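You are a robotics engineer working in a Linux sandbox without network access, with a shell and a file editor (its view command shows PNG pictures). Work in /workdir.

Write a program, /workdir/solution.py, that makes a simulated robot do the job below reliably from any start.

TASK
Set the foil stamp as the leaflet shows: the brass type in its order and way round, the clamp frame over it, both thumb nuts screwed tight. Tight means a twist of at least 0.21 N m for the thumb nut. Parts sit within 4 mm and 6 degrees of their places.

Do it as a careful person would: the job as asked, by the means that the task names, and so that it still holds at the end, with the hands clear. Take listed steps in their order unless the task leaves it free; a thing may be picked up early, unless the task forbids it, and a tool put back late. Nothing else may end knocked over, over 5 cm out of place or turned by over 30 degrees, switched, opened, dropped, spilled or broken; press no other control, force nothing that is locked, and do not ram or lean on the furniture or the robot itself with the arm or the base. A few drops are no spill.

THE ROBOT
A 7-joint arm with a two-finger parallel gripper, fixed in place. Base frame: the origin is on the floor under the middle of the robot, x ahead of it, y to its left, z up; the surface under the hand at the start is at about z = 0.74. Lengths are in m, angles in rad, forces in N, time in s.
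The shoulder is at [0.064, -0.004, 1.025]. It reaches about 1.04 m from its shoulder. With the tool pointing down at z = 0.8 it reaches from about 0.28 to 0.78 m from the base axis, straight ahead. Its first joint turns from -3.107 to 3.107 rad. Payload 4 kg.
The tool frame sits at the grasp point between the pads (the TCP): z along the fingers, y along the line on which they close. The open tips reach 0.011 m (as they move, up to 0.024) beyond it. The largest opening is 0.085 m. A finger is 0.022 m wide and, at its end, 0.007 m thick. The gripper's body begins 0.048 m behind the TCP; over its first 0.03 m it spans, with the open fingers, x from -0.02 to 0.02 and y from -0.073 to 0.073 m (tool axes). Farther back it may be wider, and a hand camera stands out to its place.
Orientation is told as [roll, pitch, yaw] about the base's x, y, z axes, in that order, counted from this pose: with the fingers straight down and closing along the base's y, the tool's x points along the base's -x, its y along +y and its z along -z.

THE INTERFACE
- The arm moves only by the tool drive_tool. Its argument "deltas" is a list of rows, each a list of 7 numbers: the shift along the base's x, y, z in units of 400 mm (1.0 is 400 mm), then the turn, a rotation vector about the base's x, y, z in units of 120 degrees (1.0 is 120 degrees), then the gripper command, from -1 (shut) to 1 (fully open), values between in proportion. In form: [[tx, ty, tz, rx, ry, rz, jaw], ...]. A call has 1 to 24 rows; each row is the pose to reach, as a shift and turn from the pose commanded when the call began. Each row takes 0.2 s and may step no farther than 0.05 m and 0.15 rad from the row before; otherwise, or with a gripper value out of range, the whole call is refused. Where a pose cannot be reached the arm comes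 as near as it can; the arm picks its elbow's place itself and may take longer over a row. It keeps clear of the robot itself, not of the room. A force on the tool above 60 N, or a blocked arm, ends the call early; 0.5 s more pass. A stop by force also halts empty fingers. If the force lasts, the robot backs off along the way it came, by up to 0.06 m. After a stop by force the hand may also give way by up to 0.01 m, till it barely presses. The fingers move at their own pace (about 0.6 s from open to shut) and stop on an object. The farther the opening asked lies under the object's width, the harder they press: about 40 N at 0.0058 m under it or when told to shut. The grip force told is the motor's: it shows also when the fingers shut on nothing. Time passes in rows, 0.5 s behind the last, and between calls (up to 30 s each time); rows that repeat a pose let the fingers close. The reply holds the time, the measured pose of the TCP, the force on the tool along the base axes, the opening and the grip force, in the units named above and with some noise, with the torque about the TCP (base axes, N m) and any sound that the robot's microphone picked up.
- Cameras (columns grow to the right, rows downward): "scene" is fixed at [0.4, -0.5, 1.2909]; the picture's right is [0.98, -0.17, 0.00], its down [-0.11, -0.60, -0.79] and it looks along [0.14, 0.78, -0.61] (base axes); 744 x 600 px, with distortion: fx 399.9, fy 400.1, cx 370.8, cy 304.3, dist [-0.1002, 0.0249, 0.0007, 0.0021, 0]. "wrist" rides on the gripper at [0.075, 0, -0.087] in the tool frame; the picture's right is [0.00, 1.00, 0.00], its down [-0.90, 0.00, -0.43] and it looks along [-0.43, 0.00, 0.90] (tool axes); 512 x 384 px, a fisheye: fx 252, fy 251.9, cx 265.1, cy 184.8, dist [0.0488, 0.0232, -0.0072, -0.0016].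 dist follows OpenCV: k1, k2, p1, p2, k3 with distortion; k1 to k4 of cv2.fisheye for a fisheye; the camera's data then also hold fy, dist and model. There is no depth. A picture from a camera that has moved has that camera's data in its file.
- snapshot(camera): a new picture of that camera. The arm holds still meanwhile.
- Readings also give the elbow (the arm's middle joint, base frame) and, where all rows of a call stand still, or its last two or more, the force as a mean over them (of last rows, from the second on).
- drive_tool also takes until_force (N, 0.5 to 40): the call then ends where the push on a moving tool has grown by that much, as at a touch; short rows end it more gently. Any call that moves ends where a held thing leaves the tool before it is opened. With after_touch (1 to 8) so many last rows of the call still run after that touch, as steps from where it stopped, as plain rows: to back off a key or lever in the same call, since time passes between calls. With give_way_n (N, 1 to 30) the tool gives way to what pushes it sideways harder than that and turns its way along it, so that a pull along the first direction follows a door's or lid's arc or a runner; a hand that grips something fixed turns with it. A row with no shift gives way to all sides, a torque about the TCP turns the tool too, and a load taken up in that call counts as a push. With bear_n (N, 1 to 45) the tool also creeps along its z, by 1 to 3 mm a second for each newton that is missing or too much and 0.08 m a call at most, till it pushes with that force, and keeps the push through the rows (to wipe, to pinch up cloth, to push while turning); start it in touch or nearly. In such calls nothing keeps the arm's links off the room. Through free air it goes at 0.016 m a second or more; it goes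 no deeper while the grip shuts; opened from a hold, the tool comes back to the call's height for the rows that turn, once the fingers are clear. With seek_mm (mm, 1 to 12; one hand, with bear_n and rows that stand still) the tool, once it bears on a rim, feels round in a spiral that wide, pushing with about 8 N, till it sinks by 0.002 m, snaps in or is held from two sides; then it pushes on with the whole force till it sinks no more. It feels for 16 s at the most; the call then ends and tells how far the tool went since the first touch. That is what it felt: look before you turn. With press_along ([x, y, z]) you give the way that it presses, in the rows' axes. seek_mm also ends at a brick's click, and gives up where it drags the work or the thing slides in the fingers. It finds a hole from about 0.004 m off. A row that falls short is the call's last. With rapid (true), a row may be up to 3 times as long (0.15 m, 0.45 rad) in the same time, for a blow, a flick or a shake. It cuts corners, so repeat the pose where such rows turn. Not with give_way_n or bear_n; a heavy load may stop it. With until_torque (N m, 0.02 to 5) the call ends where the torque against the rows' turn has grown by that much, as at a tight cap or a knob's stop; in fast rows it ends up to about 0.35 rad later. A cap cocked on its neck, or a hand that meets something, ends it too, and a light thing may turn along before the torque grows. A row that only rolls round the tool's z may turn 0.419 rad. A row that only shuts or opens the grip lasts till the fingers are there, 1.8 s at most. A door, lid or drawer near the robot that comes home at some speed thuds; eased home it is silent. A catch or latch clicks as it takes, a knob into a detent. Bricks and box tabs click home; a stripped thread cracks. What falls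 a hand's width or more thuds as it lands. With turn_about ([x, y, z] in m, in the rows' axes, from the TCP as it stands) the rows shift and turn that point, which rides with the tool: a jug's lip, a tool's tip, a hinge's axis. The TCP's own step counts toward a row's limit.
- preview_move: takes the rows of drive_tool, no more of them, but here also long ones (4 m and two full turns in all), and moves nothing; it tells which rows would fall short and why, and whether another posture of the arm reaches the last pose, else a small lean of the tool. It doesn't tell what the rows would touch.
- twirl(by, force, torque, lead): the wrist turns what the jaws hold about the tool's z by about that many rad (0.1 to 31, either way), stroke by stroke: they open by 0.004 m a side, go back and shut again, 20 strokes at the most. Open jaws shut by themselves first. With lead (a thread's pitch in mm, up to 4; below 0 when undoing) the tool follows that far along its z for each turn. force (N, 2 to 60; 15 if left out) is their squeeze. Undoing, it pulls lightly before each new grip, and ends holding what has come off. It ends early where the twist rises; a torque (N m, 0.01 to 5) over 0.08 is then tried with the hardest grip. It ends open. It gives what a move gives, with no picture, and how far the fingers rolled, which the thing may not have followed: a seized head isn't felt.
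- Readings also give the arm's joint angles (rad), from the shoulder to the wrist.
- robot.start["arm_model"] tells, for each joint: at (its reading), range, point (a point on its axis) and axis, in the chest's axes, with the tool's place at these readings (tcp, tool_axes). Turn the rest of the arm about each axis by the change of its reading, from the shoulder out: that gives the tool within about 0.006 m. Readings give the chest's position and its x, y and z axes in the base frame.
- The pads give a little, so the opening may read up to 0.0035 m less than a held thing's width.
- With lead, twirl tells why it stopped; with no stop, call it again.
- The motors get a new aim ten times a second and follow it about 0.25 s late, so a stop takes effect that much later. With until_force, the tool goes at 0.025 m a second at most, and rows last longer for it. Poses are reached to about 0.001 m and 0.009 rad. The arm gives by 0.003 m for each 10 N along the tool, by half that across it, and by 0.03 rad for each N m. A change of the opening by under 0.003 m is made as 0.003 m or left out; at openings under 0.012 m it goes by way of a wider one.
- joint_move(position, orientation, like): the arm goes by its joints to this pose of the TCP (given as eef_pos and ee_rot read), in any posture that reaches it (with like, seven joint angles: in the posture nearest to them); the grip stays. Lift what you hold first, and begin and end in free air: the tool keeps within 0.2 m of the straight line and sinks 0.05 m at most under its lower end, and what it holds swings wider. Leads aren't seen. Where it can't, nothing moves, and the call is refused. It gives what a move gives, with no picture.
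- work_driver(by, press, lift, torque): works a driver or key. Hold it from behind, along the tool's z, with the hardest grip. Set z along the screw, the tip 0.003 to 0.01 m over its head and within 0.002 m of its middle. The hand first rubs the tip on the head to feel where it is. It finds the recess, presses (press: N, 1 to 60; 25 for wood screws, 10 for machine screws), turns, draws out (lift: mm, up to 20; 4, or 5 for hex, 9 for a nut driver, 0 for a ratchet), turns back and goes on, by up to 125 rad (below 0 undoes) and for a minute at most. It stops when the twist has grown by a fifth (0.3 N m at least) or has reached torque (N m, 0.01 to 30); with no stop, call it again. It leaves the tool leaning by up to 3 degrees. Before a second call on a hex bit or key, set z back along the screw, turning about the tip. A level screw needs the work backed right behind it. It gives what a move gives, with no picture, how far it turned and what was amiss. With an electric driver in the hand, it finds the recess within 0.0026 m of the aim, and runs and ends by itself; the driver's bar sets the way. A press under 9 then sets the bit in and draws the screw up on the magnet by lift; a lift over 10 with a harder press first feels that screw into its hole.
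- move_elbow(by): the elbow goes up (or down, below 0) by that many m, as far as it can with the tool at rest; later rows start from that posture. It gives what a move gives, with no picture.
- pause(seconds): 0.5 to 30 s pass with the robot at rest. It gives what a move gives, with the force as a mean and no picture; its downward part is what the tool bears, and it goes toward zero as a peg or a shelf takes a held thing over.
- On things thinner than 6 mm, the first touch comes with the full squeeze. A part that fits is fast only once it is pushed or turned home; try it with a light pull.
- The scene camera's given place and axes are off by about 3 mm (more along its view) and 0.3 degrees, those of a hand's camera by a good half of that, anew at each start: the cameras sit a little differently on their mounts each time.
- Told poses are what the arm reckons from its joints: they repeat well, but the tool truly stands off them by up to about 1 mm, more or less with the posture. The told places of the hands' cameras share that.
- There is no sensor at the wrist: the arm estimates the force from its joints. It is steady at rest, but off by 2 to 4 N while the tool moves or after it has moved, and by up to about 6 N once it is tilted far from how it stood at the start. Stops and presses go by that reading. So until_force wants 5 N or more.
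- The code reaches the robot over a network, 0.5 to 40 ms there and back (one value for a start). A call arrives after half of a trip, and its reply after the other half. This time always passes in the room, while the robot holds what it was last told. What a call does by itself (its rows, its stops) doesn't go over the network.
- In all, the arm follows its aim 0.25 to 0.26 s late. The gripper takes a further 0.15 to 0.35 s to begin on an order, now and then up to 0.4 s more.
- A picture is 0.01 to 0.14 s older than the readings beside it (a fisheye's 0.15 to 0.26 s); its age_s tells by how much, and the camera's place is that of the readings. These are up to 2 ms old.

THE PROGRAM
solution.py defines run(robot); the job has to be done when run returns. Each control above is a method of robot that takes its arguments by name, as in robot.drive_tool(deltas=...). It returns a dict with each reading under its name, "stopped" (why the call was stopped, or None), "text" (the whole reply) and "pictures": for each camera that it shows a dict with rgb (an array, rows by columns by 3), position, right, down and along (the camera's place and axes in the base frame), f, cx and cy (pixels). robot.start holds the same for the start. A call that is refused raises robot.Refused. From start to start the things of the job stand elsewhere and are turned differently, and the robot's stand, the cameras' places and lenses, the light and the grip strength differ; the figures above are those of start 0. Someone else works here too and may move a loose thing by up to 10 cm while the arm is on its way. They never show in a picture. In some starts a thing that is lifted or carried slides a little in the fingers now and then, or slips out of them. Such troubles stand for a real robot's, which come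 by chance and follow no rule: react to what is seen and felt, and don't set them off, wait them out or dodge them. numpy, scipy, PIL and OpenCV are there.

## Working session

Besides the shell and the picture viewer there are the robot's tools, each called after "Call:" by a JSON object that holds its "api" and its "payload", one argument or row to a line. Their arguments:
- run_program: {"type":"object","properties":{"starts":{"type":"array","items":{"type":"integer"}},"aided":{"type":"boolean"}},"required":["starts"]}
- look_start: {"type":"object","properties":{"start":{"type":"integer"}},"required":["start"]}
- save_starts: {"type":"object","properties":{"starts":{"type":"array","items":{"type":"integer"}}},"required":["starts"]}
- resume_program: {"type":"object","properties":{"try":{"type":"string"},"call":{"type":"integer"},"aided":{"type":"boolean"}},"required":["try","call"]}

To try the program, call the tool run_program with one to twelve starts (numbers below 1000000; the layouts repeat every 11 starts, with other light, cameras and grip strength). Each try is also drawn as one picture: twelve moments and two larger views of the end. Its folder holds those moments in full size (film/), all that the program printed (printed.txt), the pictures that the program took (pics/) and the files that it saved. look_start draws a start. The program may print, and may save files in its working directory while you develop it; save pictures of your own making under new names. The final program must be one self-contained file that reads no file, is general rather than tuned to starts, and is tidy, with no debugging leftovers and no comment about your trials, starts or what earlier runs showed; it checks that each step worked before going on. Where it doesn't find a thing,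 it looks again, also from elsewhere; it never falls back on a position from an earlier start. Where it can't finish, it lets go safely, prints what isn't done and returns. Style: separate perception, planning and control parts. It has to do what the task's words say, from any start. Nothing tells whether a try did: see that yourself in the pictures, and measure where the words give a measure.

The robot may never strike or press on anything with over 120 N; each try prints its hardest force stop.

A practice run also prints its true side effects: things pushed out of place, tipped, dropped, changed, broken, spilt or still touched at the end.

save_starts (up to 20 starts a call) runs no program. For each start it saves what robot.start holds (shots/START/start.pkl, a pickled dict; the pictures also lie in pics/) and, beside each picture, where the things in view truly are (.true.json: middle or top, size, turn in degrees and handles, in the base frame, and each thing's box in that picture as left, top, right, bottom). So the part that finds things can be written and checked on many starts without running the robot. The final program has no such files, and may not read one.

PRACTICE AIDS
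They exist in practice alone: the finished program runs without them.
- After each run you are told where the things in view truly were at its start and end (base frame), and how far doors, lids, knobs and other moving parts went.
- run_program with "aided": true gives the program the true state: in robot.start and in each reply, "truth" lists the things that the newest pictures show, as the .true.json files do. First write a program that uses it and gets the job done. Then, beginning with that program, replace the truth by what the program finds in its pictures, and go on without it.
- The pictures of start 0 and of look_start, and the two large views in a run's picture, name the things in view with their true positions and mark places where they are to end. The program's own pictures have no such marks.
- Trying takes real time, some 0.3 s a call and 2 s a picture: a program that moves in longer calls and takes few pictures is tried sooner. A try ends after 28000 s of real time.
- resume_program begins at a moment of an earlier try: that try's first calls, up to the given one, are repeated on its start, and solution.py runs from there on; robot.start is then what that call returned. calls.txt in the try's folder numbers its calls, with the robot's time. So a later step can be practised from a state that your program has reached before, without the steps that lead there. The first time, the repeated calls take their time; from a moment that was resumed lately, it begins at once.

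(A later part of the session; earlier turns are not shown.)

```bash
cd /workdir && ls && wc -l src/* && cat dev/build.sh && cat src/10_geometry.py src/20_models.py src/30_camera.py
```

```text
dev
pics
py
runs
shots
solution.py
src
start0
  150 src/10_geometry.py
  178 src/20_models.py
  179 src/30_camera.py
  546 src/40_finding.py
  324 src/50_planning.py
  117 src/70_control.py
  315 src/80_job.py
   12 src/glyphs.txt
 1821 total
#!/bin/bash
cd /workdir
python3 - "$@" <<'PY'
import glob,sys
s=''.join(open(f).read() for f in sorted(glob.glob('src/[0-9]*.py')))
s=s.replace('#GLYPHS\n',open('src/glyphs.txt').read())
open('dev/sol.py','w').write(s)
if len(sys.argv)>1:
    extra=''.join(open(f).read() for f in sys.argv[1:] if f!='final')
    open('solution.py','w').write(s+extra)
PY
"""Set the foil stamp: seven brass types in the holder, the clamp frame over them, two thumb nuts tight.

The file has five parts: geometry, models of the things, perception, planning and control. The job itself
comes last. Lengths are in metres, angles in radians.
"""
import itertools
from contextlib import suppress
from dataclasses import dataclass
from functools import cache, partial

import cv2
import numpy as np
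from scipy import fft, ndimage
from scipy.spatial.transform import Rotation

# ======================================================================================================
# Geometry
# ======================================================================================================

X, Y, Z = np.eye(3)
TAU = 2 * np.pi
TOOL_DOWN = np.diag([-1.0, 1.0, -1.0])
HALF_TURN = np.array([0, 0, 0, 0, 0, np.pi])


def best_of(scored):
    """The pair with the highest score among pairs of score and item."""
    return max(scored, key=lambda pair: pair[0], default=(-np.inf, None))


def norm(v):
    return np.linalg.norm(v, axis=-1)


def unit(v):
    return v / (norm(v)[..., None] + 1e-12)


def turn(vector):
    """Rotation matrix of a rotation vector."""
    return cv2.Rodrigues(np.array(vector, float))[0]


def turn_vector(matrix):
    return Rotation.from_matrix(matrix).as_rotvec()


def turn_onto(a, b):
    """Rotation vector of the shortest turn that takes direction a to direction b."""
    axis = np.cross(a, b)
    return unit(axis) * np.arctan2(norm(axis), np.dot(a, b))


def angle_between(a, b):
    return float(np.arccos(np.clip(np.dot(unit(a), unit(b)), -1, 1)))


def angle_about(axis, a, b):
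    """The signed angle from a to b about an axis that is square to both."""
    return float(np.arctan2(np.cross(a, b) @ axis, a @ b))


def heading(angle):
    return np.array([np.cos(angle), np.sin(angle), 0.0])


def wrap(angle):
    return (angle + np.pi) % TAU - np.pi


class Pose:
    """A rigid transform. `a @ b` chains two; calling one maps points."""

    def __init__(self, p=(0, 0, 0), R=np.eye(3)):
        self.p, self.R = np.array(p, float), np.array(R, float)

    def __matmul__(self, other):
        return Pose(self(other.p), self.R @ other.R)

    def __call__(self, points):
        return np.asarray(points, float) @ self.R.T + self.p

    def local(self, points):
        return (np.asarray(points, float) - self.p) @ self.R

    def inverse(self):
        return Pose(-self.p @ self.R, self.R.T)

    def shifted(self, shift):
        return Pose(self.p + shift, self.R)

    def stepped(self, step):
        """Moved by a shift and a rotation vector, both in its own axes."""
        return self @ Pose(step[:3], turn(step[3:]))

    def step_to(self, other):
        relative = self.inverse() @ other
        return np.r_[relative.p, turn_vector(relative.R)]

    def levelled(self):
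        return Pose(self.p, turn(turn_onto(self.R[:, 2], Z)) @ self.R)

    @property
    def tilt(self):
        return angle_between(self.R[:, 2], Z)

    @property
    def yaw(self):
        level = self.levelled().R
        return float(np.arctan2(level[1, 0], level[0, 0]))


def flat_pose(p, yaw):
    return Pose(p, turn(Z * yaw))


def box(half_x, half_y, low, high, x=0.0, y=0.0):
    """An axis-aligned box as its two extreme corners."""
    return np.array([[x - half_x, y - half_y, low], [x + half_x, y + half_y, high]])


def box_edge_points(one_box, spacing):
    """Points along the twelve edges of a box."""
    counts = np.ceil((one_box[1] - one_box[0]) / spacing).astype(int) + 1
    index = np.indices(counts).reshape(3, -1).T
    index = index[((index == 0) | (index == counts - 1)).sum(axis=1) >= 2]
    return one_box[0] + index / (counts - 1) * (one_box[1] - one_box[0])


def box_distance(points, boxes):
    """Distance of each point from the nearest box, below zero inside."""
    nearest = np.full(len(points), np.inf)
    for low, high in boxes:
        out = np.maximum(low - points, points - high)
        nearest = np.minimum(nearest, norm(np.maximum(out, 0)) + np.minimum(out.max(axis=1), 0))
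    return nearest


def hidden(points, eye, boxes, grow=-1e-4):
    """Whether the line from each point to the eye passes through one of the boxes."""
    way = eye - points
    way = 1 / np.where(np.abs(way) < 1e-9, 1e-9, way)
    result = np.zeros(len(points), bool)
    for low, high in boxes:
        a, b = (low - grow - points) * way, (high + grow - points) * way
        enter, leave = np.minimum(a, b).max(axis=1), np.maximum(a, b).min(axis=1)
        result |= (enter < leave) & (leave > 0) & (enter < 1)
    return result


# ======================================================================================================
# Models of the things and of the hand
# ======================================================================================================

TABLE_Z = 0.74
MAT_SIZE = (0.70, 0.30, 0.008)
MAT_Z = TABLE_Z + MAT_SIZE[2]

# A type's own axes: origin under its foot, x along the row, y towards the letter's top, z out of its face.
# The leaflet sets the types from the holder's +x end on, with the red stripe on the holder's -y side.
WORD = ("B", "A", "K", "E", "R", "Y", "heart")
TYPE_WIDTH = {"B": 0.0195, "A": 0.0256, "K": 0.0224, "E": 0.0180, "R": 0.0207, "Y": 0.0237, "heart": 0.0266}
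FLANGE_LENGTH, FLANGE_HEIGHT = 0.033, 0.005
BODY_LENGTH, BODY_HEIGHT, TYPE_HEIGHT = 0.024, 0.0218, 0.024

# The ways a type can rest, by the turns it takes to stand it up: foot; a side, or flange and shoulder; face.
LIES = ([Z * 0], [s * way for way in (Y * np.pi / 2, X * np.radians(104)) for s in (1, -1)], [X * np.pi])

# Outlines of the mirrored letters as x, y pairs in tenths of a millimetre; later rings are counters.
#GLYPHS

HOLDER_SIZE = (0.280, 0.060, 0.013)
POCKET_LENGTH, POCKET_WIDTH, POCKET_FLOOR = 0.160, 0.0344, 0.008
STUD_X, STUD_RADIUS, STUD_TOP = 0.120, 0.004, 0.030
FRAME_SIZE = (0.272, 0.048, 0.0054)
WINDOW_LENGTH, WINDOW_WIDTH, FRAME_HOLE_RADIUS = 0.163, 0.027, 0.0046
NUT_RADIUS, NUT_HOLE_RADIUS, NUT_HEIGHT = 0.0138, 0.0042, 0.0124
REST_X, REST_SIZE = 0.1, (0.010, 0.060, 0.008)
THREAD_PITCH, TIGHT_TWIST = 0.00125, 0.21
# The heights of a nut's underside on the holder: where it meets the thread, and down on the frame.
NUT_START, NUT_SEAT = STUD_TOP - 0.0045, HOLDER_SIZE[2] + FRAME_SIZE[2]

MAX_OPENING, FINGER_HALF_WIDTH = 0.085, 0.011


class Shape:
    """A rigid thing: boxes that fill it, and points on its edges with the edges' directions."""

    def __init__(self, boxes, edges, marking=()):
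        self.boxes = np.array(boxes)
        lines = list(edges) + list(marking)
        self.points = np.vstack([points for points, _ in lines])
        self.tangents = np.vstack([tangents for _, tangents in lines])
        # A marking lies on a face that looks along z, with its brighter side to the left of its edges.
        self.is_marking = np.arange(len(self.points)) >= sum(len(points) for points, _ in edges)
        self.hull = np.vstack([box_edge_points(one, 0.006) for one in self.boxes])
        self.size = np.ptp(self.hull, axis=0)
        self.centre = self.hull.min(axis=0) + self.size / 2


@dataclass(eq=False)
class Thing:
    """A thing on the table. `looks` counts the close looks it has had, `sure` whether its pose fits the pictures."""
    name: str
    shape: Shape
    pose: Pose
    sure: bool = False
    looks: int = 0

    @property
    def centre(self):
        return self.pose(self.shape.centre)

    def covers(self, points, margin):
        """Whether each point lies over the outline of this level thing, widened by a margin."""
        return (np.abs(self.pose.local(points)[..., :2]) < self.shape.size[:2] / 2 + margin).all(axis=-1)


def line(a, b, spacing, inset=0.0015):
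    a, b = np.array(a, float), np.array(b, float)
    length = norm(b - a)
    count = max(1, round((length - 2 * inset) / spacing))
    along = length / 2 + (np.arange(count) - (count - 1) / 2) * spacing
    return a + along[:, None] * unit(b - a), np.tile(unit(b - a), (count, 1))


def rectangle(length, width, z, spacing):
    corners = [(length / 2 * i, width / 2 * j, z) for i, j in ((1, 1), (-1, 1), (-1, -1), (1, -1))]
    return [line(corners[i - 1], corners[i], spacing if i % 2 else min(spacing, width / 9)) for i in range(4)]


def hollow(edges):
    """Edges turned round, so that the solid lies to their left also where they bound a hole."""
    return [(points, -tangents) for points, tangents in edges]


def circle(x, z, radius, count):
    ways = np.array([heading(TAU * i / count) for i in range(count)])
    return ways * radius + (x, 0, z), np.cross(Z, ways)


def rim_boxes(size, length, width, low):
    """Four boxes round a rectangular opening."""
    side, end = (size[1] - width) / 4, (size[0] - length) / 4
    return ([box(size[0] / 2, side, low, size[2], y=s * (width / 2 + side)) for s in (-1, 1)]
            + [box(end, size[1] / 2, low, size[2], x=s * (length / 2 + end)) for s in (-1, 1)])


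def glyph_rings(letter):
    return [np.array(ring.split(), float).reshape(-1, 2) * 1e-4 for ring in GLYPHS[letter]]


def glyph_covers(letter, points):
    """How much of each point of the type's face the letter covers, from 0 to 1, with a soft edge."""
    depth = [[cv2.pointPolygonTest((ring * 1e3).astype(np.float32), (1e3 * x, 1e3 * y), True) for x, y in points]
             for ring in glyph_rings(letter)]
    depth = np.min([depth[0]] + [np.negative(counter) for counter in depth[1:]], axis=0)
    return np.clip(0.5 + depth / 1.4, 0, 1)


def type_shape(width, letter=None):
    w, flange, body = np.array([width, FLANGE_LENGTH, BODY_LENGTH]) / 2 - 0.00015
    edges = rectangle(2 * w, 2 * body, BODY_HEIGHT, 0.002) + rectangle(2 * w, 2 * flange, 0, 0.002)
    for s in (-1, 1):
        edges.append(line((-w, s * flange, FLANGE_HEIGHT), (w, s * flange, FLANGE_HEIGHT), 0.003))
        for x in (-w, w):
            edges += [line((x, s * body, FLANGE_HEIGHT), (x, s * body, BODY_HEIGHT), 0.002),
                      line((x, s * body, FLANGE_HEIGHT), (x, s * flange, FLANGE_HEIGHT), 0.0015, 0.0008),
                      line((x, s * flange, 0), (x, s * flange, FLANGE_HEIGHT), 0.0015, 0.0008)]
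    marking = [line((*ring[i - 1], TYPE_HEIGHT), (*ring[i], TYPE_HEIGHT), 0.0012, 0.0005)
               for ring in (glyph_rings(letter) if letter else []) for i in range(len(ring))]
    return Shape([box(w, flange, 0, FLANGE_HEIGHT), box(w, body, 0, BODY_HEIGHT)], edges, marking)


def nut_shape():
    slabs = [box(NUT_RADIUS * np.cos(a), NUT_RADIUS * np.sin(a), 0, NUT_HEIGHT) for a in np.radians([15, 35, 55, 75])]
    rims = [circle(0, z, NUT_RADIUS, 36) for z in (0, NUT_HEIGHT)]
    return Shape(slabs, rims, hollow([circle(0, NUT_HEIGHT, NUT_HOLE_RADIUS, 24)]))


TYPES = {letter: type_shape(width, letter) for letter, width in TYPE_WIDTH.items()}
BLANKS = {letter: type_shape(width) for letter, width in TYPE_WIDTH.items()}
NUT = nut_shape()
MAT = Shape([box(MAT_SIZE[0] / 2, MAT_SIZE[1] / 2, -MAT_SIZE[2], 0)], rectangle(*MAT_SIZE[:2], 0, 0.012))
REST = Shape([box(REST_SIZE[0] / 2, REST_SIZE[1] / 2, -REST_SIZE[2], 0)], rectangle(*REST_SIZE[:2], 0, 0.005))
HOLDER = Shape(
    [box(HOLDER_SIZE[0] / 2, HOLDER_SIZE[1] / 2, 0, POCKET_FLOOR)]
    + rim_boxes(HOLDER_SIZE, POCKET_LENGTH, POCKET_WIDTH, 0)
    + [box(STUD_RADIUS, STUD_RADIUS, 0, STUD_TOP, x=s * STUD_X) for s in (-1, 1)],
    rectangle(*HOLDER_SIZE, 0.005) + rectangle(POCKET_LENGTH, POCKET_WIDTH, HOLDER_SIZE[2], 0.005))
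FRAME = Shape(
    rim_boxes(FRAME_SIZE, WINDOW_LENGTH, WINDOW_WIDTH, 0),
    [edge for z in (0, FRAME_SIZE[2])
     for edge in rectangle(*FRAME_SIZE[:2], z, 0.005) + hollow(rectangle(WINDOW_LENGTH, WINDOW_WIDTH, z, 0.005))]
    + [circle(s * STUD_X, FRAME_SIZE[2], FRAME_HOLE_RADIUS, 14) for s in (-1, 1)])


def tip_reach(opening):
    """How far the finger tips stand beyond the TCP."""
    return float(np.interp(opening, [0, 0.024, 0.036, 0.048, 0.060, 0.085],
                           [0.0235, 0.0232, 0.0223, 0.0209, 0.0183, 0.0118]))


def finger_boxes(opening):
    """Fingers, links and palm in the tool frame."""
    tip, pad = tip_reach(opening), opening / 2
    boxes = [box(0.02, 0.073, -0.100, -0.048)]
    for s in (-1, 1):
        boxes += [box(FINGER_HALF_WIDTH, 0.0037, tip - 0.038, tip, y=s * (pad + 0.0037)),
                  box(FINGER_HALF_WIDTH, 0.0065, tip - 0.038, tip - 0.017, y=s * (pad + 0.0065)),
                  box(0.0195, 0.017, -0.048, tip - 0.037, y=s * (pad + 0.014))]
    return boxes


def hand_boxes(opening):
    """The whole hand with its wrist, its camera and the other fittings."""
    return finger_boxes(opening) + [box(0.040, 0.040, -0.30, -0.095), box(0.020, 0.016, -0.115, -0.080, x=0.080),
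                                    box(0.013, 0.022, -0.120, -0.080, x=-0.043),
                                    box(0.024, 0.047, -0.165, -0.133, x=0.060)]


def type_place(letter):
    """A type's place on the holder: pushed up towards the pocket's +x end, the last one midway in the room left."""
    before = sum(TYPE_WIDTH[other] for other in WORD[:WORD.index(letter)])
    x = -before / 2 if letter == WORD[-1] else POCKET_LENGTH / 2 - before - TYPE_WIDTH[letter] / 2
    return Pose((x, 0, POCKET_FLOOR))


# ======================================================================================================
# Perception
# ======================================================================================================

class HandCamera:
    """Where the hand's camera sits: as the robot tells it, and the correction found by calibration."""

    def __init__(self):
        self.correction = Pose()
        self.mounts = []

    def picture(self, data, tool, opening):
        u, _, vt = np.linalg.svd(np.array([data["right"], data["down"], data["along"]], float).T)
        told = Pose(data["position"], u @ vt)
        self.mounts.append(tool.inverse() @ told)
        first = self.mounts[0]
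        mount = first.stepped(np.median([first.step_to(other) for other in self.mounts], axis=0))
        return Picture(data, told, told @ mount.inverse(), opening, self)

    @property
    def mount(self):
        return self.mounts[0] @ self.correction


class Picture:
    """One fisheye picture, with the places of camera and tool at which it was taken."""

    def __init__(self, data, told, tool, opening, camera):
        self.told, self.tool, self.opening, self.camera = told, tool, opening, camera
        self.focal = np.array([data["f"], data.get("fy", data["f"])])
        self.centre = np.array([data["cx"], data["cy"]])
        self.dist = np.array(data["dist"], float)
        self.rgb = np.asarray(data["rgb"], np.float32)
        self.grey = self.rgb @ np.float32([0.45, 0.45, 0.1])
        # Logarithms of the colours, balanced so that the brightest quarter of the picture is grey.
        self.logs = np.log(cv2.GaussianBlur(self.rgb, (0, 0), 0.9) + 6)
        bright = np.median(self.logs[self.grey >= np.percentile(self.grey, 75)], axis=0)
        self.logs -= bright - bright.mean()

    @property
    def pose(self):
        return self.told @ self.camera.correction

    @property
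    def eye(self):
        return self.pose.p

    def project(self, points):
        local = self.pose.local(points)
        radius = norm(local[..., :2]) + 1e-12
        angle = np.arctan2(radius, local[..., 2])
        bent = angle * np.polyval(np.r_[self.dist[3::-1], 1], np.minimum(angle, 1.5) ** 2)
        return local[..., :2] * (bent / radius)[..., None] * self.focal + self.centre

    def sees(self, points, grow=0.002):
        """Whether each point is in the picture and not behind the fingers."""
        pixels = self.project(points)
        size = np.array(self.rgb.shape[1::-1])
        seen = ((pixels > 3) & (pixels < size - 4)).all(axis=1) & (norm(pixels - self.centre) < 0.535 * size[0])
        seen[seen] = ~hidden(self.tool.local(points[seen]), self.tool.local(self.eye),
                             finger_boxes(self.opening), grow)
        return seen

    def sample(self, image, points):
        """Values of an image of this picture at a two-dimensional array of points."""
        return cv2.remap(image, self.project(points).astype(np.float32), None, cv2.INTER_LINEAR)


def plane_grid(pose, half_x, half_y, spacing):
    """Points on the x-y plane of a pose; columns run along its x, rows along its y."""
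    xs, ys = (np.arange(-round(half / spacing), round(half / spacing) + 1) * spacing for half in (half_x, half_y))
    return pose(np.stack([*np.meshgrid(xs, ys), np.zeros((len(ys), len(xs)))], axis=-1))


# ---- Fitting a shape's edges to pictures -------------------------------------------------------------

@dataclass
class EdgeMatch:
    """Edge points found in a picture: pixels moved per metre of shift, and pixels to the seen edge."""
    points: np.ndarray
    slopes: np.ndarray
    offsets: np.ndarray
    weights: np.ndarray
    expected: int


def match_edges(picture, shape, pose, reach, cover=()):
    """Look across each visible edge, up to `reach` pixels, for the step in colour."""
    eye = pose.local(picture.eye)
    facing = unit(eye - shape.points)[:, 2] > 0.2
    points = pose(shape.points)
    visible = np.where(shape.is_marking, facing, ~hidden(shape.points, eye, shape.boxes)) & picture.sees(points, 0.0007)
    for other in cover:
        visible &= ~hidden(other.pose.local(points), other.pose.local(picture.eye), other.shape.boxes, 0.001)
    points, marking = points[visible], shape.is_marking[visible]
    if not len(points):
        return EdgeMatch(points, points, np.zeros(0), np.zeros(0), 0)
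    pixels = picture.project(points)
    motion = np.stack([(picture.project(points + 1e-5 * axis) - pixels) / 1e-5 for axis in (X, Y, Z)], axis=2)
    along = unit(np.einsum("nij,nj->ni", motion, shape.tangents[visible] @ pose.R.T))
    across = np.c_[along[:, 1], -along[:, 0]]

    steps = np.arange(-reach - 2, reach + 2.01, 0.25)
    lines = pixels[:, None] + steps[None, :, None] * across[:, None]
    profile = np.mean([cv2.remap(picture.rgb, (lines + side * along[:, None]).astype(np.float32), None, cv2.INTER_CUBIC)
                       for side in (-0.8, 0, 0.8)], axis=0)
    change = 4 * ndimage.gaussian_filter1d(profile, 2.5, axis=1, order=1)
    strength = np.where(marking[:, None], change.sum(axis=2) / np.sqrt(3), norm(change))
    inner = strength[:, 1:-1]
    peaks = (inner >= strength[:, :-2]) & (inner > strength[:, 2:]) & (np.abs(steps[1:-1]) <= reach)
    merit = peaks * np.sqrt(np.maximum(inner, 0)) * np.exp(-0.5 * (steps[1:-1] / (0.8 * reach)) ** 2)
    rows, best = np.arange(len(points)), merit.argmax(axis=1) + 1
    before, peak, after = (strength[rows, best + i] for i in (-1, 0, 1))
    offsets = steps[best] + 0.125 * (before - after) / np.minimum(before - 2 * peak + after, -1e-6)
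    found = (merit.max(axis=1) > 0) & (peak > 2.5)
    weights = np.clip(peak / 9, 0, 1) * np.where(marking, 2.0, 1.0)
    return EdgeMatch(points[found], np.einsum("ni,nij->nj", across, motion)[found], offsets[found], weights[found],
                     len(points))


def pose_jacobian(match, pose):
    slopes = match.slopes @ pose.R
    return np.c_[slopes, np.cross(pose.local(match.points), slopes)]


def robust_step(jacobian, offsets, weights, scale, stiffness, pull):
    """The step that best explains the offsets, outliers aside, against springs that draw it towards `pull`."""
    step = np.zeros(jacobian.shape[1])
    for width in (4 * scale, 2 * scale, scale, scale, scale):
        weighted = jacobian.T * (weights / (1 + ((offsets - jacobian @ step) / width) ** 2))
        step = np.linalg.solve(weighted @ jacobian + np.diag(stiffness), weighted @ offsets + stiffness * pull)
    return step


FREE = (0.01, 0.01, 0.01, 0.5, 0.5, 0.5)
LEVEL = (0.01, 0.01, 0.01, 1e-5, 1e-5, 0.5)
ON_PLANE = (0.01, 0.01, 1e-6, 1e-5, 1e-5, 0.5)
ALONG_ROW = (0.01, 0.01, 0.003, 0.002, 0.05, 0.5)


def refine(shape, pose, pictures, reaches=(4, 3, 2, 1.5), slack=FREE, cover=()):
    """Fit a pose to the pictures. `slack` is how freely it moves along and about each of its own axes."""
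    start = pose
    for reach in reaches:
        matches = [match_edges(picture, shape, pose, reach, cover) for picture in pictures]
        pose = pose.stepped(robust_step(
            np.vstack([pose_jacobian(match, pose) for match in matches]),
            np.concatenate([match.offsets for match in matches]), np.concatenate([match.weights for match in matches]),
            max(0.4, reach / 5), 1 / np.square(slack), pose.step_to(start)))
    return pose


def edge_support(shape, pose, pictures, cover=(), blur=0.9):
    """The share of the visible edge points that lie on an edge in the pictures, give or take `blur` pixels."""
    matches = [match_edges(picture, shape, pose, 2.2 * blur, cover) for picture in pictures]
    on_edge = sum((np.minimum(m.weights, 1) * np.exp(-0.5 * (m.offsets / blur) ** 2)).sum() for m in matches)
    return on_edge / max(sum(match.expected for match in matches), 30)


def refine_around(shape, pose, pictures, shifts, slack, cover=()):
    """The best supported of the fits that begin at these shifts along the shape's x and y, with its support."""
    fits = [refine(shape, pose @ Pose((x, y, 0)), pictures, (6, 4, 3, 1.5), slack, cover)
            for x, y in itertools.product(shifts, repeat=2)]
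    return best_of((edge_support(shape, fit, pictures, cover), fit) for fit in fits)


def calibrate(camera, thing, pictures, cover):
    """Fit the camera's correction together with the place of a level thing of known height."""
    slack = np.r_[[0.003] * 3, [0.002] * 3, ON_PLANE]
    for reach in (12, 8, 5, 3, 2, 2):
        matches = [match_edges(picture, thing.shape, thing.pose, reach, cover) for picture in pictures]
        jacobian = np.vstack([np.c_[-pose_jacobian(match, picture.pose), pose_jacobian(match, thing.pose)]
                              for match, picture in zip(matches, pictures)])
        step = robust_step(jacobian, np.concatenate([match.offsets for match in matches]),
                           0.1 * np.concatenate([match.weights for match in matches]), max(0.5, reach / 5),
                           1 / slack ** 2, np.r_[camera.correction.step_to(Pose()), np.zeros(6)])
        camera.correction, thing.pose = camera.correction.stepped(step[:6]), thing.pose.stepped(step[6:]).levelled()
```

```bash
cd /workdir && cat src/40_finding.py
```

```text
# ---- Finding things in a top view of the table -------------------------------------------------------

WORK_AREA = ((0.24, -0.68), (0.92, 0.68))


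class TopView:
    """The pictures laid onto a level plane over the table, each point taken mostly from the steepest view."""

    def __init__(self, pictures, z, spacing=0.002):
        eyes = np.array([picture.eye for picture in pictures])
        reach = 1.6 * (eyes[:, 2].max() - z)
        low, high = np.clip([eyes[:, :2].min(axis=0) - reach, eyes[:, :2].max(axis=0) + reach], *WORK_AREA)
        self.points, self.spacing = plane_grid(Pose((*(low + high) / 2, z)), *(high - low) / 2, spacing), spacing
        total, weights = np.zeros(self.points.shape), np.zeros(self.points.shape[:2])
        self.steepness = np.zeros_like(weights)
        for picture in pictures:
            steep = unit(picture.eye - self.points)[..., 2]
            seen = steep > 0.5
            seen[seen] = picture.sees(self.points[seen], 0.005)
            weight = steep[seen] ** 40
            total[seen] += picture.sample(picture.logs, self.points)[seen] * weight[:, None]
            weights[seen] += weight
            self.steepness = np.maximum(self.steepness, seen * steep)
        self.seen = weights > 0
        nearest = ndimage.distance_transform_edt(~self.seen, return_distances=False, return_indices=True)
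        self.logs = (total / np.maximum(weights, 1e-30)[..., None])[tuple(nearest)]

    def at(self, image, points):
        index = np.round((np.asarray(points) - self.points[0, 0])[..., 1::-1] / self.spacing).astype(int)
        return image[tuple(np.clip(index, 0, np.array(image.shape[:2]) - 1).T)]

    def peaks(self, image, least, apart):
        """The local maxima of an image as points, the highest first."""
        found = (image == ndimage.maximum_filter(image, 7)) & (image > least)
        result = []
        for point in self.points[found][np.argsort(-image[found])]:
            if all(norm(point - other) > apart for other in result):
                result.append(point)
        return result


def outline_matches(view, shape, z, count, dark=False):
    """Level poses at which the shape's outline meets edges that run its way, with the shape darker if `dark`."""
    gradient = sum(way * ndimage.gaussian_filter(view.logs, (0.7, 0.7, 0), order)
                   for way, order in ((1, (0, 1, 0)), (1j, (1, 0, 0))))
    edges, power = (gradient[..., 2], 1) if dark else ((gradient ** 2).sum(axis=2), 2)
    edges = edges / (np.abs(edges) + 0.06 ** power) * ndimage.binary_erosion(view.seen, iterations=2)
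    size = [fft.next_fast_len(side + 20) for side in edges.shape]
    spectrum = fft.fft2(ndimage.gaussian_filter(edges, 0.8).astype(np.complex64), size)
    best, best_yaw = np.zeros(edges.shape), np.zeros(edges.shape)
    for yaw in np.arange(0, np.pi, 2 * view.spacing / np.abs(shape.points).max()):
        pose, template = flat_pose((0, 0, 0), yaw), np.zeros(size, np.complex64)
        index = np.round(pose(shape.points)[:, 1::-1] / view.spacing).astype(int)
        template[tuple(index.T)] = (pose(shape.tangents) @ (-1j, 1, 0)) ** power
        score = fft.ifft2(spectrum * fft.fft2(template).conj()).real[:len(best), :best.shape[1]]
        best_yaw[score > best], best = yaw, np.maximum(best, score)
    return [flat_pose((*p[:2], z), view.at(best_yaw, p)) for p in view.peaks(best, 0, 0.008)[:count]]


def colour_at(pictures, points):
    """Logarithms of the colour at points, from each picture that sees them."""
    return np.vstack([np.zeros((0, 3))] + [one.sample(one.logs, points[None])[0, one.sees(points)] for one in pictures])


def find_mat(pictures):
    poses = [refine(MAT, pose, pictures, (10, 6, 3), ON_PLANE)
             for pose in outline_matches(TopView(pictures, MAT_Z, 0.005), MAT, MAT_Z, 3)]
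    support, pose = best_of((edge_support(MAT, pose, pictures, blur=3), pose) for pose in poses)
    if support < 0.4:
        return None
    return Thing("mat", MAT, pose if pose.R[:, 1] @ pose.p > 0 else pose.stepped(HALF_TURN), True)


def stripe_redness(pose, pictures):
    """How much redder the middle of the holder's -y side is than its top."""
    stripe, top = (colour_at(pictures, pose(line((-0.04, y, z), (0.04, y, z), 0.004)[0])) @ (1, -1, 0)
                   for y, z in ((-HOLDER_SIZE[1] / 2 - 0.0005, 0.006), (-0.022, HOLDER_SIZE[2])))
    return np.percentile(stripe, 85) - np.median(top) if len(stripe) and len(top) else 0.0


def find_holder(pictures):
    found = []
    for pose in outline_matches(TopView(pictures, MAT_Z + HOLDER_SIZE[2], 0.003), HOLDER, MAT_Z, 8):
        pose = refine(HOLDER, pose, pictures, (5, 3, 2), ON_PLANE)
        redness, pose = best_of((stripe_redness(one, pictures), one) for one in (pose, pose.stepped(HALF_TURN)))
        found.append((edge_support(HOLDER, pose, pictures, blur=1.5) * (redness > 0.12), pose))
    support, pose = best_of(found)
    return Thing("holder", HOLDER, pose, True) if support > 0.3 else None


def frame_contrast(pose, pictures):
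    """How surely the frame is darker than what lies beside it and in its window, from -1 to 1, at its weakest part."""
    ends, bars = np.arange(0.090, 0.132, 0.006), np.arange(0, 0.078, 0.006)
    pairs = [[((x, 0.019), (x, 0.038)) for x in ends], [((x, 0.019), (x, 0.038)) for x in bars],
             [((0.131, y), (0.149, y)) for y in (0.008, 0.013, 0.018)]]
    scores = []
    for part, signs in itertools.product(pairs, itertools.product((1, -1), repeat=2)):
        on, beside = (pose(np.c_[points * signs, [FRAME_SIZE[2]] * len(points)]) for points in np.swapaxes(part, 0, 1))
        steps = [np.diff(one.sample(one.logs[..., 2], np.array([on, beside])), axis=0)[0, one.sees(on) & one.sees(beside)]
                 for one in pictures]
        if sum(map(len, steps)):
            scores.append(np.clip(np.concatenate(steps) / 0.25, -1, 1).mean())
    return float(np.mean(sorted(scores)[:4])) if scores else 0.0


def find_frame(pictures):
    """The frame on its rests or the mat, else on the holder or on top of the types. Its shadow blurs the first match."""
    for z in MAT_Z + np.array([0.006, 0.018, 0.032]):
        for rough in outline_matches(TopView(pictures, z + FRAME_SIZE[2], 0.003), FRAME, z, 1, dark=True):
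            support, pose = refine_around(FRAME, rough, pictures, np.linspace(-0.01, 0.01, 5), LEVEL)
            tipped = refine(FRAME, pose, pictures, (5, 3, 2, 1.5))
            if tipped.tilt > 0.03 and edge_support(FRAME, tipped, pictures) > support + 0.05:
                support, pose = edge_support(FRAME, tipped, pictures), tipped
            if frame_contrast(pose, pictures) > 0.3:
                return Thing("frame", FRAME, pose, support > 0.55)
    return None


# ---- The small parts ---------------------------------------------------------------------------------

def is_brass(logs):
    return logs[..., 1] - logs[..., 2] > 0.17


def brass_spots(view):
    """The middles of patches of brass that are about as large as a type."""
    brass = is_brass(view.logs) & view.seen
    labels, _ = ndimage.label(brass)
    brass &= (np.bincount(labels.ravel()) * view.spacing ** 2 < 0.005)[labels]
    brass = ndimage.binary_closing(brass, iterations=round(0.008 / view.spacing))
    return view.peaks(ndimage.gaussian_filter(brass * 1.0, 0.008 / view.spacing), 0.5, 0.022)


def hole_contrast(logs, spacing):
    """How much darker each spot of a top view is than an even, grey ring round it."""
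    grey = ndimage.gaussian_filter(logs.mean(axis=2), 0.0012 / spacing)
    ring = np.array([np.roll(grey, np.round(heading(TAU * i / 10)[:2] * 0.008 / spacing).astype(int), (0, 1))
                     for i in range(10)])
    colourless = ndimage.uniform_filter(is_brass(logs) * 1.0, round(0.014 / spacing)) < 0.3
    return (ring.min(axis=0) - grey - 0.5 * np.ptp(ring, axis=0)) * colourless


def nut_spots(pictures):
    """Where dark holes show in the pictures, each with its contrast, the clearest first."""
    holes = []
    for picture in pictures:
        view = TopView([picture], MAT_Z + NUT_HEIGHT - 0.004)
        contrast = hole_contrast(view.logs, view.spacing) * (view.steepness > 0.68)
        holes += [(view.at(contrast, spot), spot) for spot in view.peaks(contrast, 0.1, 0.022)]
    return sorted(holes, key=lambda hole: -hole[0])


def best_views(pictures, point, count=3):
    """The pictures that show the surroundings of a point best."""
    ring = point + np.array([heading(TAU * i / 8) * 0.013 for i in range(8)])
    clear = [picture for picture in pictures if picture.sees(ring, 0).all() and unit(picture.eye - point)[2] > 0.55]
    return sorted(clear, key=lambda picture: norm(picture.eye - point) / unit(picture.eye - point)[2])[:count]


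@cache
def letter_template(letter):
    face = plane_grid(Pose(), TYPE_WIDTH[letter] / 2 - 0.001, BODY_LENGTH / 2, 0.001)
    return glyph_covers(letter, face.reshape(-1, 3)[:, :2]).reshape(face.shape[:2]).astype(np.float32)


def read_letter(pictures, spot, letters):
    """Guesses at the letter that faces upward near a spot, the best first: score, letter and the type's pose."""
    guesses = dict.fromkeys(letters, (-1.0, None, None))
    for lift, yaw in itertools.product((0, 0.004, 0.008, 0.016, 0.022), np.radians(np.arange(0, 360, 10))):
        grid = plane_grid(flat_pose((*spot[:2], TABLE_Z + lift + TYPE_HEIGHT), yaw), 0.027, 0.027, 0.001)
        images = [picture.sample(picture.grey, grid) for picture in pictures]
        for letter in letters:
            template = letter_template(letter)
            score = sum(cv2.matchTemplate(image, template, cv2.TM_CCOEFF_NORMED) for image in images) / len(images)
            _, peak, _, (column, row) = cv2.minMaxLoc(score)
            if peak > guesses[letter][0]:
                face = grid[row + len(template) // 2, column + template.shape[1] // 2]
                guesses[letter] = peak, letter, flat_pose(face - Z * TYPE_HEIGHT, yaw)
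    return sorted(guesses.values(), key=lambda guess: -guess[0])


def letter_match(letter, pose, pictures, if_hidden=0.0):
    """The correlation between a letter and what the pictures show on the face of a type at this pose."""
    template = letter_template(letter)
    grid = plane_grid(pose @ Pose(Z * TYPE_HEIGHT), template.shape[1] // 2 * 0.001, len(template) // 2 * 0.001, 0.001)
    scores = []
    for picture in pictures:
        seen = picture.sees(grid.reshape(-1, 3), 0)
        if seen.mean() > 0.6 and unit(pose.local(picture.eye) - Z * TYPE_HEIGHT)[2] > 0.5:
            scores.append(np.corrcoef(picture.sample(picture.grey, grid).ravel()[seen], template.ravel()[seen])[0, 1])
    return float(np.mean(scores)) if scores else if_hidden


def resting(shape, rotation, spot, z):
    """The pose in which a shape with this rotation lies on a level surface with its middle over a spot."""
    return Pose(np.r_[spot[:2] - (rotation @ shape.centre)[:2], z - (shape.hull @ rotation[2]).min()], rotation)


def silhouette_overlap(shape, pose, picture, brass):
    """Intersection over union of a shape's silhouette and a mask of the picture."""
    drawn = np.zeros(brass.shape, np.uint8)
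    for one in shape.boxes:
        corners = picture.project(pose(list(itertools.product(*one.T))))
        cv2.fillConvexPoly(drawn, cv2.convexHull(np.round(8 * corners).astype(np.int32)), 1, shift=3)
    return np.count_nonzero(drawn & brass) / max(np.count_nonzero(drawn | brass), 1)


@dataclass
class Ground:
    """The height of the surface at a spot, and whether nothing is near that a part could lean on."""
    z: float
    even: bool


def leaning(pose, height, angles):
    """The pose itself, and tipped to all sides about the point at this height on its axis."""
    leans = [Z * 0] + [heading(TAU * i / 8) * angle for angle in angles for i in range(8)]
    return [pose @ Pose(Z * height, turn(lean)) @ Pose(-Z * height) for lean in leans]


def stood_level(shape, pose, pictures, ground):
    """The pose made exact if the thing stands flat on the table or the mat."""
    z = ground.z if ground.even else min((TABLE_Z, MAT_Z), key=lambda level: abs(level - pose.p[2]))
    if not ground.even and (pose.tilt > (0.2 if shape is NUT else 0.13) or abs(pose.p[2] - z) > 0.004):
        return pose
    return refine(shape, flat_pose((*pose.p[:2], z), pose.yaw), pictures, (3, 2, 1.5), ON_PLANE)


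def fit_blank(pictures, spot, letters, ground):
    """Fit a type whose letter does not show, by its silhouette."""
    masks = []
    for picture in pictures:
        labels, _ = ndimage.label(is_brass(picture.logs))
        columns, rows = picture.project(plane_grid(Pose(spot), 0.006, 0.006, 0.002)).astype(int).reshape(-1, 2).T
        near = labels[rows.clip(0, len(labels) - 1), columns.clip(0, labels.shape[1] - 1)]
        masks.append((labels == max(np.bincount(near, near > 0).argmax(), 1)).astype(np.uint8))

    around = plane_grid(Pose((*spot[:2], ground.z + BODY_HEIGHT / 2)), 0.03, 0.03, 0.001)
    spot = np.average(around, (0, 1), sum(picture.sample(mask, around) for picture, mask in zip(pictures, masks)) + 1e-9)

    def overlap(shape, pose):
        return np.mean([silhouette_overlap(shape, pose, *pair) for pair in zip(pictures, masks)])

    middling = BLANKS[sorted(letters, key=TYPE_WIDTH.get)[len(letters) // 2]]
    rests = [turn(Z * TAU * i / 30) @ turn(lie) for i in range(30) for lies in LIES for lie in lies[::2]]
    rests.sort(key=lambda rest: -overlap(middling, resting(middling, rest, spot, ground.z)))

    def fit(shape, start):
        pose = refine(shape, start, pictures, (6, 4, 3, 2, 2))
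        return overlap(shape, pose) * edge_support(shape, pose, pictures), (shape, pose)

    _, (_, rough) = best_of(fit(middling, resting(middling, rest, spot, ground.z)) for rest in rests[:12])
    quality, (shape, pose) = best_of(fit(BLANKS[letter], rough) for letter in letters)
    return Thing("brass", shape, pose, quality > 0.45 and pose.tilt > 0.5)


def fit_type(pictures, spot, letters, ground):
    """Fit a type near a spot: by its letter if that faces upward, else by its silhouette."""
    fits = []
    for _, letter, guess in read_letter(pictures, spot, letters)[:2]:
        for start in leaning(guess, TYPE_HEIGHT, [] if ground.even else [0.3]):
            pose = refine(TYPES[letter], start, pictures, (4, 3, 2, 2))
            quality = letter_match(letter, pose, pictures) + edge_support(TYPES[letter], pose, pictures)
            fits.append((quality, (letter, pose)))
    _, (letter, pose) = best_of(fits)
    if letter_match(letter, pose, pictures) < 0.78:
        return fit_blank(pictures, spot, letters, ground)
    return Thing(letter, TYPES[letter], stood_level(TYPES[letter], pose, pictures, ground), True)


def fit_nut(pictures, spot, ground):
    """Fit a nut, level or leaning, round the dark hole near a spot."""
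    def holes():
        for z in TABLE_Z + NUT_HEIGHT + np.arange(0, 0.036, 0.004):
            grid = plane_grid(Pose((*spot[:2], z)), 0.022, 0.022, 0.001)
            contrast = sum(hole_contrast(picture.sample(picture.logs, grid), 0.001) for picture in pictures)[8:-8, 8:-8]
            yield contrast.max(), grid[8:-8, 8:-8].reshape(-1, 3)[contrast.argmax()]

    _, hole = best_of(holes())
    poses = [refine(NUT, start, pictures, (4, 3, 2, 2), FREE if start.tilt else LEVEL)
             for start in leaning(Pose(hole - Z * NUT_HEIGHT), NUT_HEIGHT, [] if ground.even else [0.35, 0.7])]
    quality, pose = best_of((edge_support(NUT, pose, pictures) - 0.05 * (pose.tilt > 0.01), pose) for pose in poses)
    return Thing("nut", NUT, stood_level(NUT, pose, pictures, ground), quality > 0.48)


class HeldPart:
    """A part between the pads, and the tool's pose in its axes.

    One picture tells the distance of a part only roughly. So the height at which it was gripped is taken from
    the touch, and changed only when a picture differs clearly from the one before.
    """

    def __init__(self, thing, hold, width):
        self.thing, self.hold, self.width = thing, hold, width
        self.seen = None

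    def fit(self, picture):
        """The part in the tool's axes. Between the pads it can only slide, and swing about the closing line."""
        shape, last = self.thing.shape, self.seen or self.hold.inverse()
        closing = np.abs(self.hold.R[:, 1]) > 0.9
        slack = np.r_[np.where(closing, 0.0003, 0.002), np.where(closing, 0.05, 0.004)]

        def attempt(slide, sag, swing):
            start = picture.tool @ Pose((slide, 0, 0.018 + sag), turn(Y * swing)) @ Pose(-0.018 * Z) @ last
            pose = refine(shape, start, [picture], (5, 3, 2, 1.5), slack)
            return edge_support(shape, pose, [picture]), pose

        support, pose = attempt(0, 0, 0)
        if support < 0.55:
            slides = itertools.product((-0.006, -0.003, 0, 0.003, 0.006), (0, 0.005), (-0.3, -0.1, 0.1, 0.3))
            support, pose = best_of([(support + 0.05, pose)] + [attempt(*slide) for slide in slides])
        return picture.tool.inverse() @ pose if support > 0.35 else None

    def update(self, picture):
        """Follow the part in a picture. Returns it as it is now, or None if it does not show."""
        shape, now = self.thing.shape, self.fit(picture)
        if now is None:
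            return None
        self.seen = self.seen or now
        moved = self.seen.step_to(now)
        if norm(now(shape.centre) - self.seen(shape.centre)) > 0.0013 or norm(moved[3:]) > 0.15 / (1 + 120 * shape.size[0]):
            self.hold, self.seen = self.hold @ self.seen @ now.inverse(), now
        pose = refine(shape, picture.tool @ self.hold.inverse(), [picture], (3, 2, 1.5), (0.01, 0.01, 1e-6, 1e-5, 1e-5, 0.01))
        self.hold = pose.inverse() @ picture.tool
        return Thing(self.thing.name, shape, pose)


# ---- What is known of the table ----------------------------------------------------------------------

class Scene:
    """The mat and the holder, the parts that lie about, and the parts fitted, by their poses on the holder."""

    def __init__(self):
        self.mat, self.holder = Thing("mat", MAT, Pose()), Thing("holder", HOLDER, Pose())
        self.loose, self.fitted, self.frame_rests = [], [], []
        self.frame_home = None

    @property
    def fitted_things(self):
        return [Thing(part.name, part.shape, self.holder.pose @ part.pose) for part in self.fitted]

    @property
    def things(self):
        return [self.mat, self.holder] + self.frame_rests + self.frames + self.small_parts + self.fitted_things

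    @property
    def unset_letters(self):
        return [letter for letter in WORD if not self.has(letter)]

    def has(self, name):
        return any(part.name == name for part in self.fitted)

    def nut_on(self, stud):
        return next((part for part in self.fitted if part.name == "nut" and part.pose.p[0] * stud > 0), None)

    def beyond_mat(self, point):
        """How far a point lies outside the mat's outline, below zero on the mat."""
        return (np.abs(self.mat.pose.local(point)[..., :2]) - np.array(MAT_SIZE[:2]) / 2).max(axis=-1)

    def ground(self, point):
        beyond = self.beyond_mat(point)
        near = any(thing.covers(point, 0.026) for thing in [self.holder] + self.frame_rests + self.frames)
        return Ground(MAT_Z if beyond < 0 else TABLE_Z, not near and not -0.006 < beyond < 0.028)

    @property
    def frames(self):
        return [thing for thing in self.loose if thing.name == "frame"]

    @property
    def small_parts(self):
        """The loose types and nuts, without the spots in which repeated looks showed none."""
        return [thing for thing in self.loose if thing.name != "frame" and (thing.sure or thing.looks < 3)]

    def likeliest(self, name):
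        """The loose part that is most likely the one with this name."""
        known = [thing for thing in self.loose if thing.name == name and (thing.sure or thing.looks < 3)]
        if known or name not in WORD:
            return min(known, key=lambda thing: (not thing.sure, thing.looks), default=None)
        unread = [thing for thing in self.small_parts if thing.name == "brass" or thing.name in WORD and not thing.sure]
        return min(unread, key=lambda thing: (thing.name != "brass", not thing.sure, thing.looks), default=None)

    def in_the_way(self):
        """A loose part that lies on the holder."""
        lying = [thing for thing in self.frames if self.holder.covers(thing.pose(FRAME.hull), 0).any()]
        lying += [thing for thing in self.small_parts[::-1] if self.holder.covers(thing.centre, 0.002)]
        return next(iter(lying), None)

    def neighbours(self, thing):
        """The other small parts that the hand might meet at a thing, the nearest first."""
        def distance(other):
            return norm((thing.pose(thing.shape.hull) - other.centre)[:, :2]).min()

        return sorted((other for other in self.small_parts if other is not thing and distance(other) < 0.06), key=distance)

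    # ---- Reading pictures ----------------------------------------------------------------------------

    def find_fixtures(self, pictures):
        mat, holder = find_mat(pictures), find_holder(pictures)
        if mat is None or holder is None:
            return False
        self.mat.pose, self.holder.pose = mat.pose, holder.pose
        return True

    def calibrate(self, camera, pictures):
        calibrate(camera, self.holder, pictures, self.fitted_things)
        return self.track_holder(pictures)

    def find_frame(self, pictures):
        self.loose = [thing for thing in self.loose if thing.name != "frame"]
        frame = None if self.has("frame") else find_frame(pictures)
        if frame is None:
            return
        self.loose.append(frame)
        if self.frame_home is None and frame.sure:
            self.frame_home = frame.pose
            self.frame_rests = [Thing("rest", REST, frame.pose @ Pose(X * x)) for x in (-REST_X, REST_X)]

    def is_taken(self, spot, radius, skip=None):
        """Whether a type or nut other than the one to skip is known near a spot."""
        return any(thing is not skip and thing.name != "frame" and norm((thing.centre - spot)[:2]) < radius
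                   for thing in self.loose + self.fitted_things)

    def could_be_new(self, kind, spot):
        """Whether a spot lies in the work area and is not explained by something already known."""
        if self.beyond_mat(spot) > 0.24 or self.mat.pose.local(spot)[1] > MAT_SIZE[1] / 2 + 0.02:
            return False
        holed = [thing for thing in self.things if thing.name in ("frame", "holder") and kind == "nut"]
        if any(norm(np.abs(thing.pose.local(spot)[:2]) - (STUD_X, 0)) < 0.012 for thing in holed):
            return False
        return not self.is_taken(spot, 0.021) and (kind == "nut" or bool(self.unset_letters))

    def update(self, pictures):
        """Forget the small parts that the pictures show to be gone, and note those that are new."""
        view = TopView(pictures, MAT_Z + TYPE_HEIGHT / 2)
        spots = [("brass", spot) for spot in brass_spots(view)]
        spots += [("nut", spot) for contrast, spot in nut_spots(pictures)
                  if contrast > 0.45 or not self.holder.covers(spot, 0.015)]
        in_sight = ndimage.minimum_filter(view.steepness, 15, mode="constant") > 0.78
        self.loose = [thing for thing in self.loose if thing.name == "frame" or not view.at(in_sight, thing.centre)
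                      or any((kind == "nut") == (thing.name == "nut") and norm((spot - thing.centre)[:2]) < 0.016
                             for kind, spot in spots)]
        for kind, spot in spots:
            views = best_views(pictures, spot, 1)
            if views and self.could_be_new(kind, spot):
                self.loose.append(self.first_guess(kind, spot, views))

    def first_guess(self, kind, spot, pictures):
        standing = Pose((*spot[:2], self.ground(spot).z))
        if kind == "nut":
            return Thing("nut", NUT, standing)
        score, letter, pose = read_letter(pictures, spot, self.unset_letters)[0]
        if score < 0.65:
            return Thing("brass", BLANKS["heart"], standing)
        return Thing(letter, TYPES[letter], Pose(standing.p + (pose.p - spot) * (0.5, 0.5, 0), pose.R))

    def inspect(self, target, pictures):
        """Fit a loose part, and the small parts round it, to close pictures of it."""
        if target.name == "frame":
            self.find_frame(pictures)
            for frame in self.frames:
                frame.looks = target.looks + 1
            return
        self.update(pictures)
        near = [thing for thing in self.small_parts if norm((thing.centre - target.centre)[:2]) < 0.065]
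        target.looks += 1
        for thing in near:
            views = best_views(pictures, thing.centre, 4)
            if len(views) < 2:
                continue
            if thing.name == "nut":
                fit = fit_nut(views, thing.centre, self.ground(thing.centre))
            else:
                fit = fit_type(views, thing.centre, self.unset_letters or WORD, self.ground(thing.centre))
            thing.name, thing.sure = fit.name, fit.sure
            if fit.sure:
                thing.shape, thing.pose = fit.shape, fit.pose
                if self.is_taken(fit.centre, 0.012, thing):
                    self.loose.remove(thing)

    def confirm(self, thing, picture):
        """Check and refine the pose of a loose part from just above it. Less is asked once it has been seen there twice."""
        slack = ON_PLANE if thing.pose.tilt < 0.01 else (0.0005, 0.0005, 0.0005, 0.01, 0.01, 0.01)
        pose, strict = refine(thing.shape, thing.pose, [picture], (4, 3, 2, 1.5), slack), thing.looks < 2
        thing.sure = edge_support(thing.shape, pose, [picture]) > (0.55 if strict else 0.4)
        if thing.sure and strict and thing.name in WORD:
            thing.sure = letter_match(thing.name, pose, [picture], if_hidden=1.0) > 0.5
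        if thing.sure and strict and thing.name == "frame":
            thing.sure = frame_contrast(pose, [picture]) > 0.3
        if thing.sure:
            thing.pose = pose
        return thing.sure

    def track_holder(self, pictures, held=()):
        """Follow small movements of the holder. Tells whether it is still there."""
        cover = list(held) + self.frames + self.small_parts + self.fitted_things
        pose = refine(HOLDER, self.holder.pose, pictures, (5, 3, 2, 1.5), ON_PLANE, cover)
        support, step = edge_support(HOLDER, pose, pictures, cover), self.holder.pose.step_to(pose)
        if held:
            # A held part hides most of the few edges that tell the holder's place along the row.
            step[0] = np.clip(step[0], -0.0004, 0.0004)
        elif support < 0.75:
            support, pose = refine_around(HOLDER, pose, pictures, (-0.005, 0, 0.005), ON_PLANE, cover)
            step = self.holder.pose.step_to(pose)
        self.holder.sure = support > 0.6
        if self.holder.sure:
            self.holder.pose = self.holder.pose.stepped(step)
        return self.holder.sure

    def add_fitted(self, thing, place):
        self.loose.remove(thing)
        self.fitted.append(Thing(thing.name, thing.shape, place))

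    def take_back(self, parts):
        """Count parts as loose again."""
        self.fitted = [part for part in self.fitted if part not in parts]
        self.loose += [Thing(part.name, part.shape, self.holder.pose @ part.pose) for part in parts]

    def measure_fitted(self, part, pictures):
        """Whether a type or the frame sits in its place."""
        others = self.fitted_things
        expected = others.pop(self.fitted.index(part)).pose
        pose = refine(part.shape, expected, pictures, (4, 3, 2, 1.5), ALONG_ROW if len(pictures) > 1 else ON_PLANE, others)
        if part.name == "frame":
            seen = edge_support(FRAME, pose, pictures, others) > 0.6
        else:
            seen, expected = letter_match(part.name, pose, pictures) > 0.7, self.holder.pose @ type_place(part.name)
        step = expected.step_to(pose)
        if not seen or norm(step[:3]) > (0.0032 if part.name == WORD[-1] else 0.0025) or norm(step[3:]) > 0.08:
            return False
        part.pose = flat_pose((*self.holder.pose.local(pose.p)[:2], part.pose.p[2]), part.pose.yaw)
        return True

    def measure_nut(self, stud, pictures):
        """Whether the nut on a stud is down on the frame. If it is not on the stud at all, it counts as loose."""
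        nut = self.nut_on(stud)
        poses = [refine(NUT, self.holder.pose @ Pose((stud, 0, z)), pictures, (4, 3, 2, 1.5), LEVEL)
                 for z in np.arange(NUT_SEAT, STUD_TOP, 0.003)]
        support, pose = best_of((edge_support(NUT, pose, pictures), pose) for pose in poses)
        x, y, z = self.holder.pose.local(pose.p)
        if support < 0.35 or np.hypot(x - stud, y) > 0.003 or z > NUT_START + 0.002:
            self.take_back([nut])
            return False
        nut.pose = Pose((stud, 0, max(z, NUT_SEAT)))
        return z < NUT_SEAT + 0.0015
```

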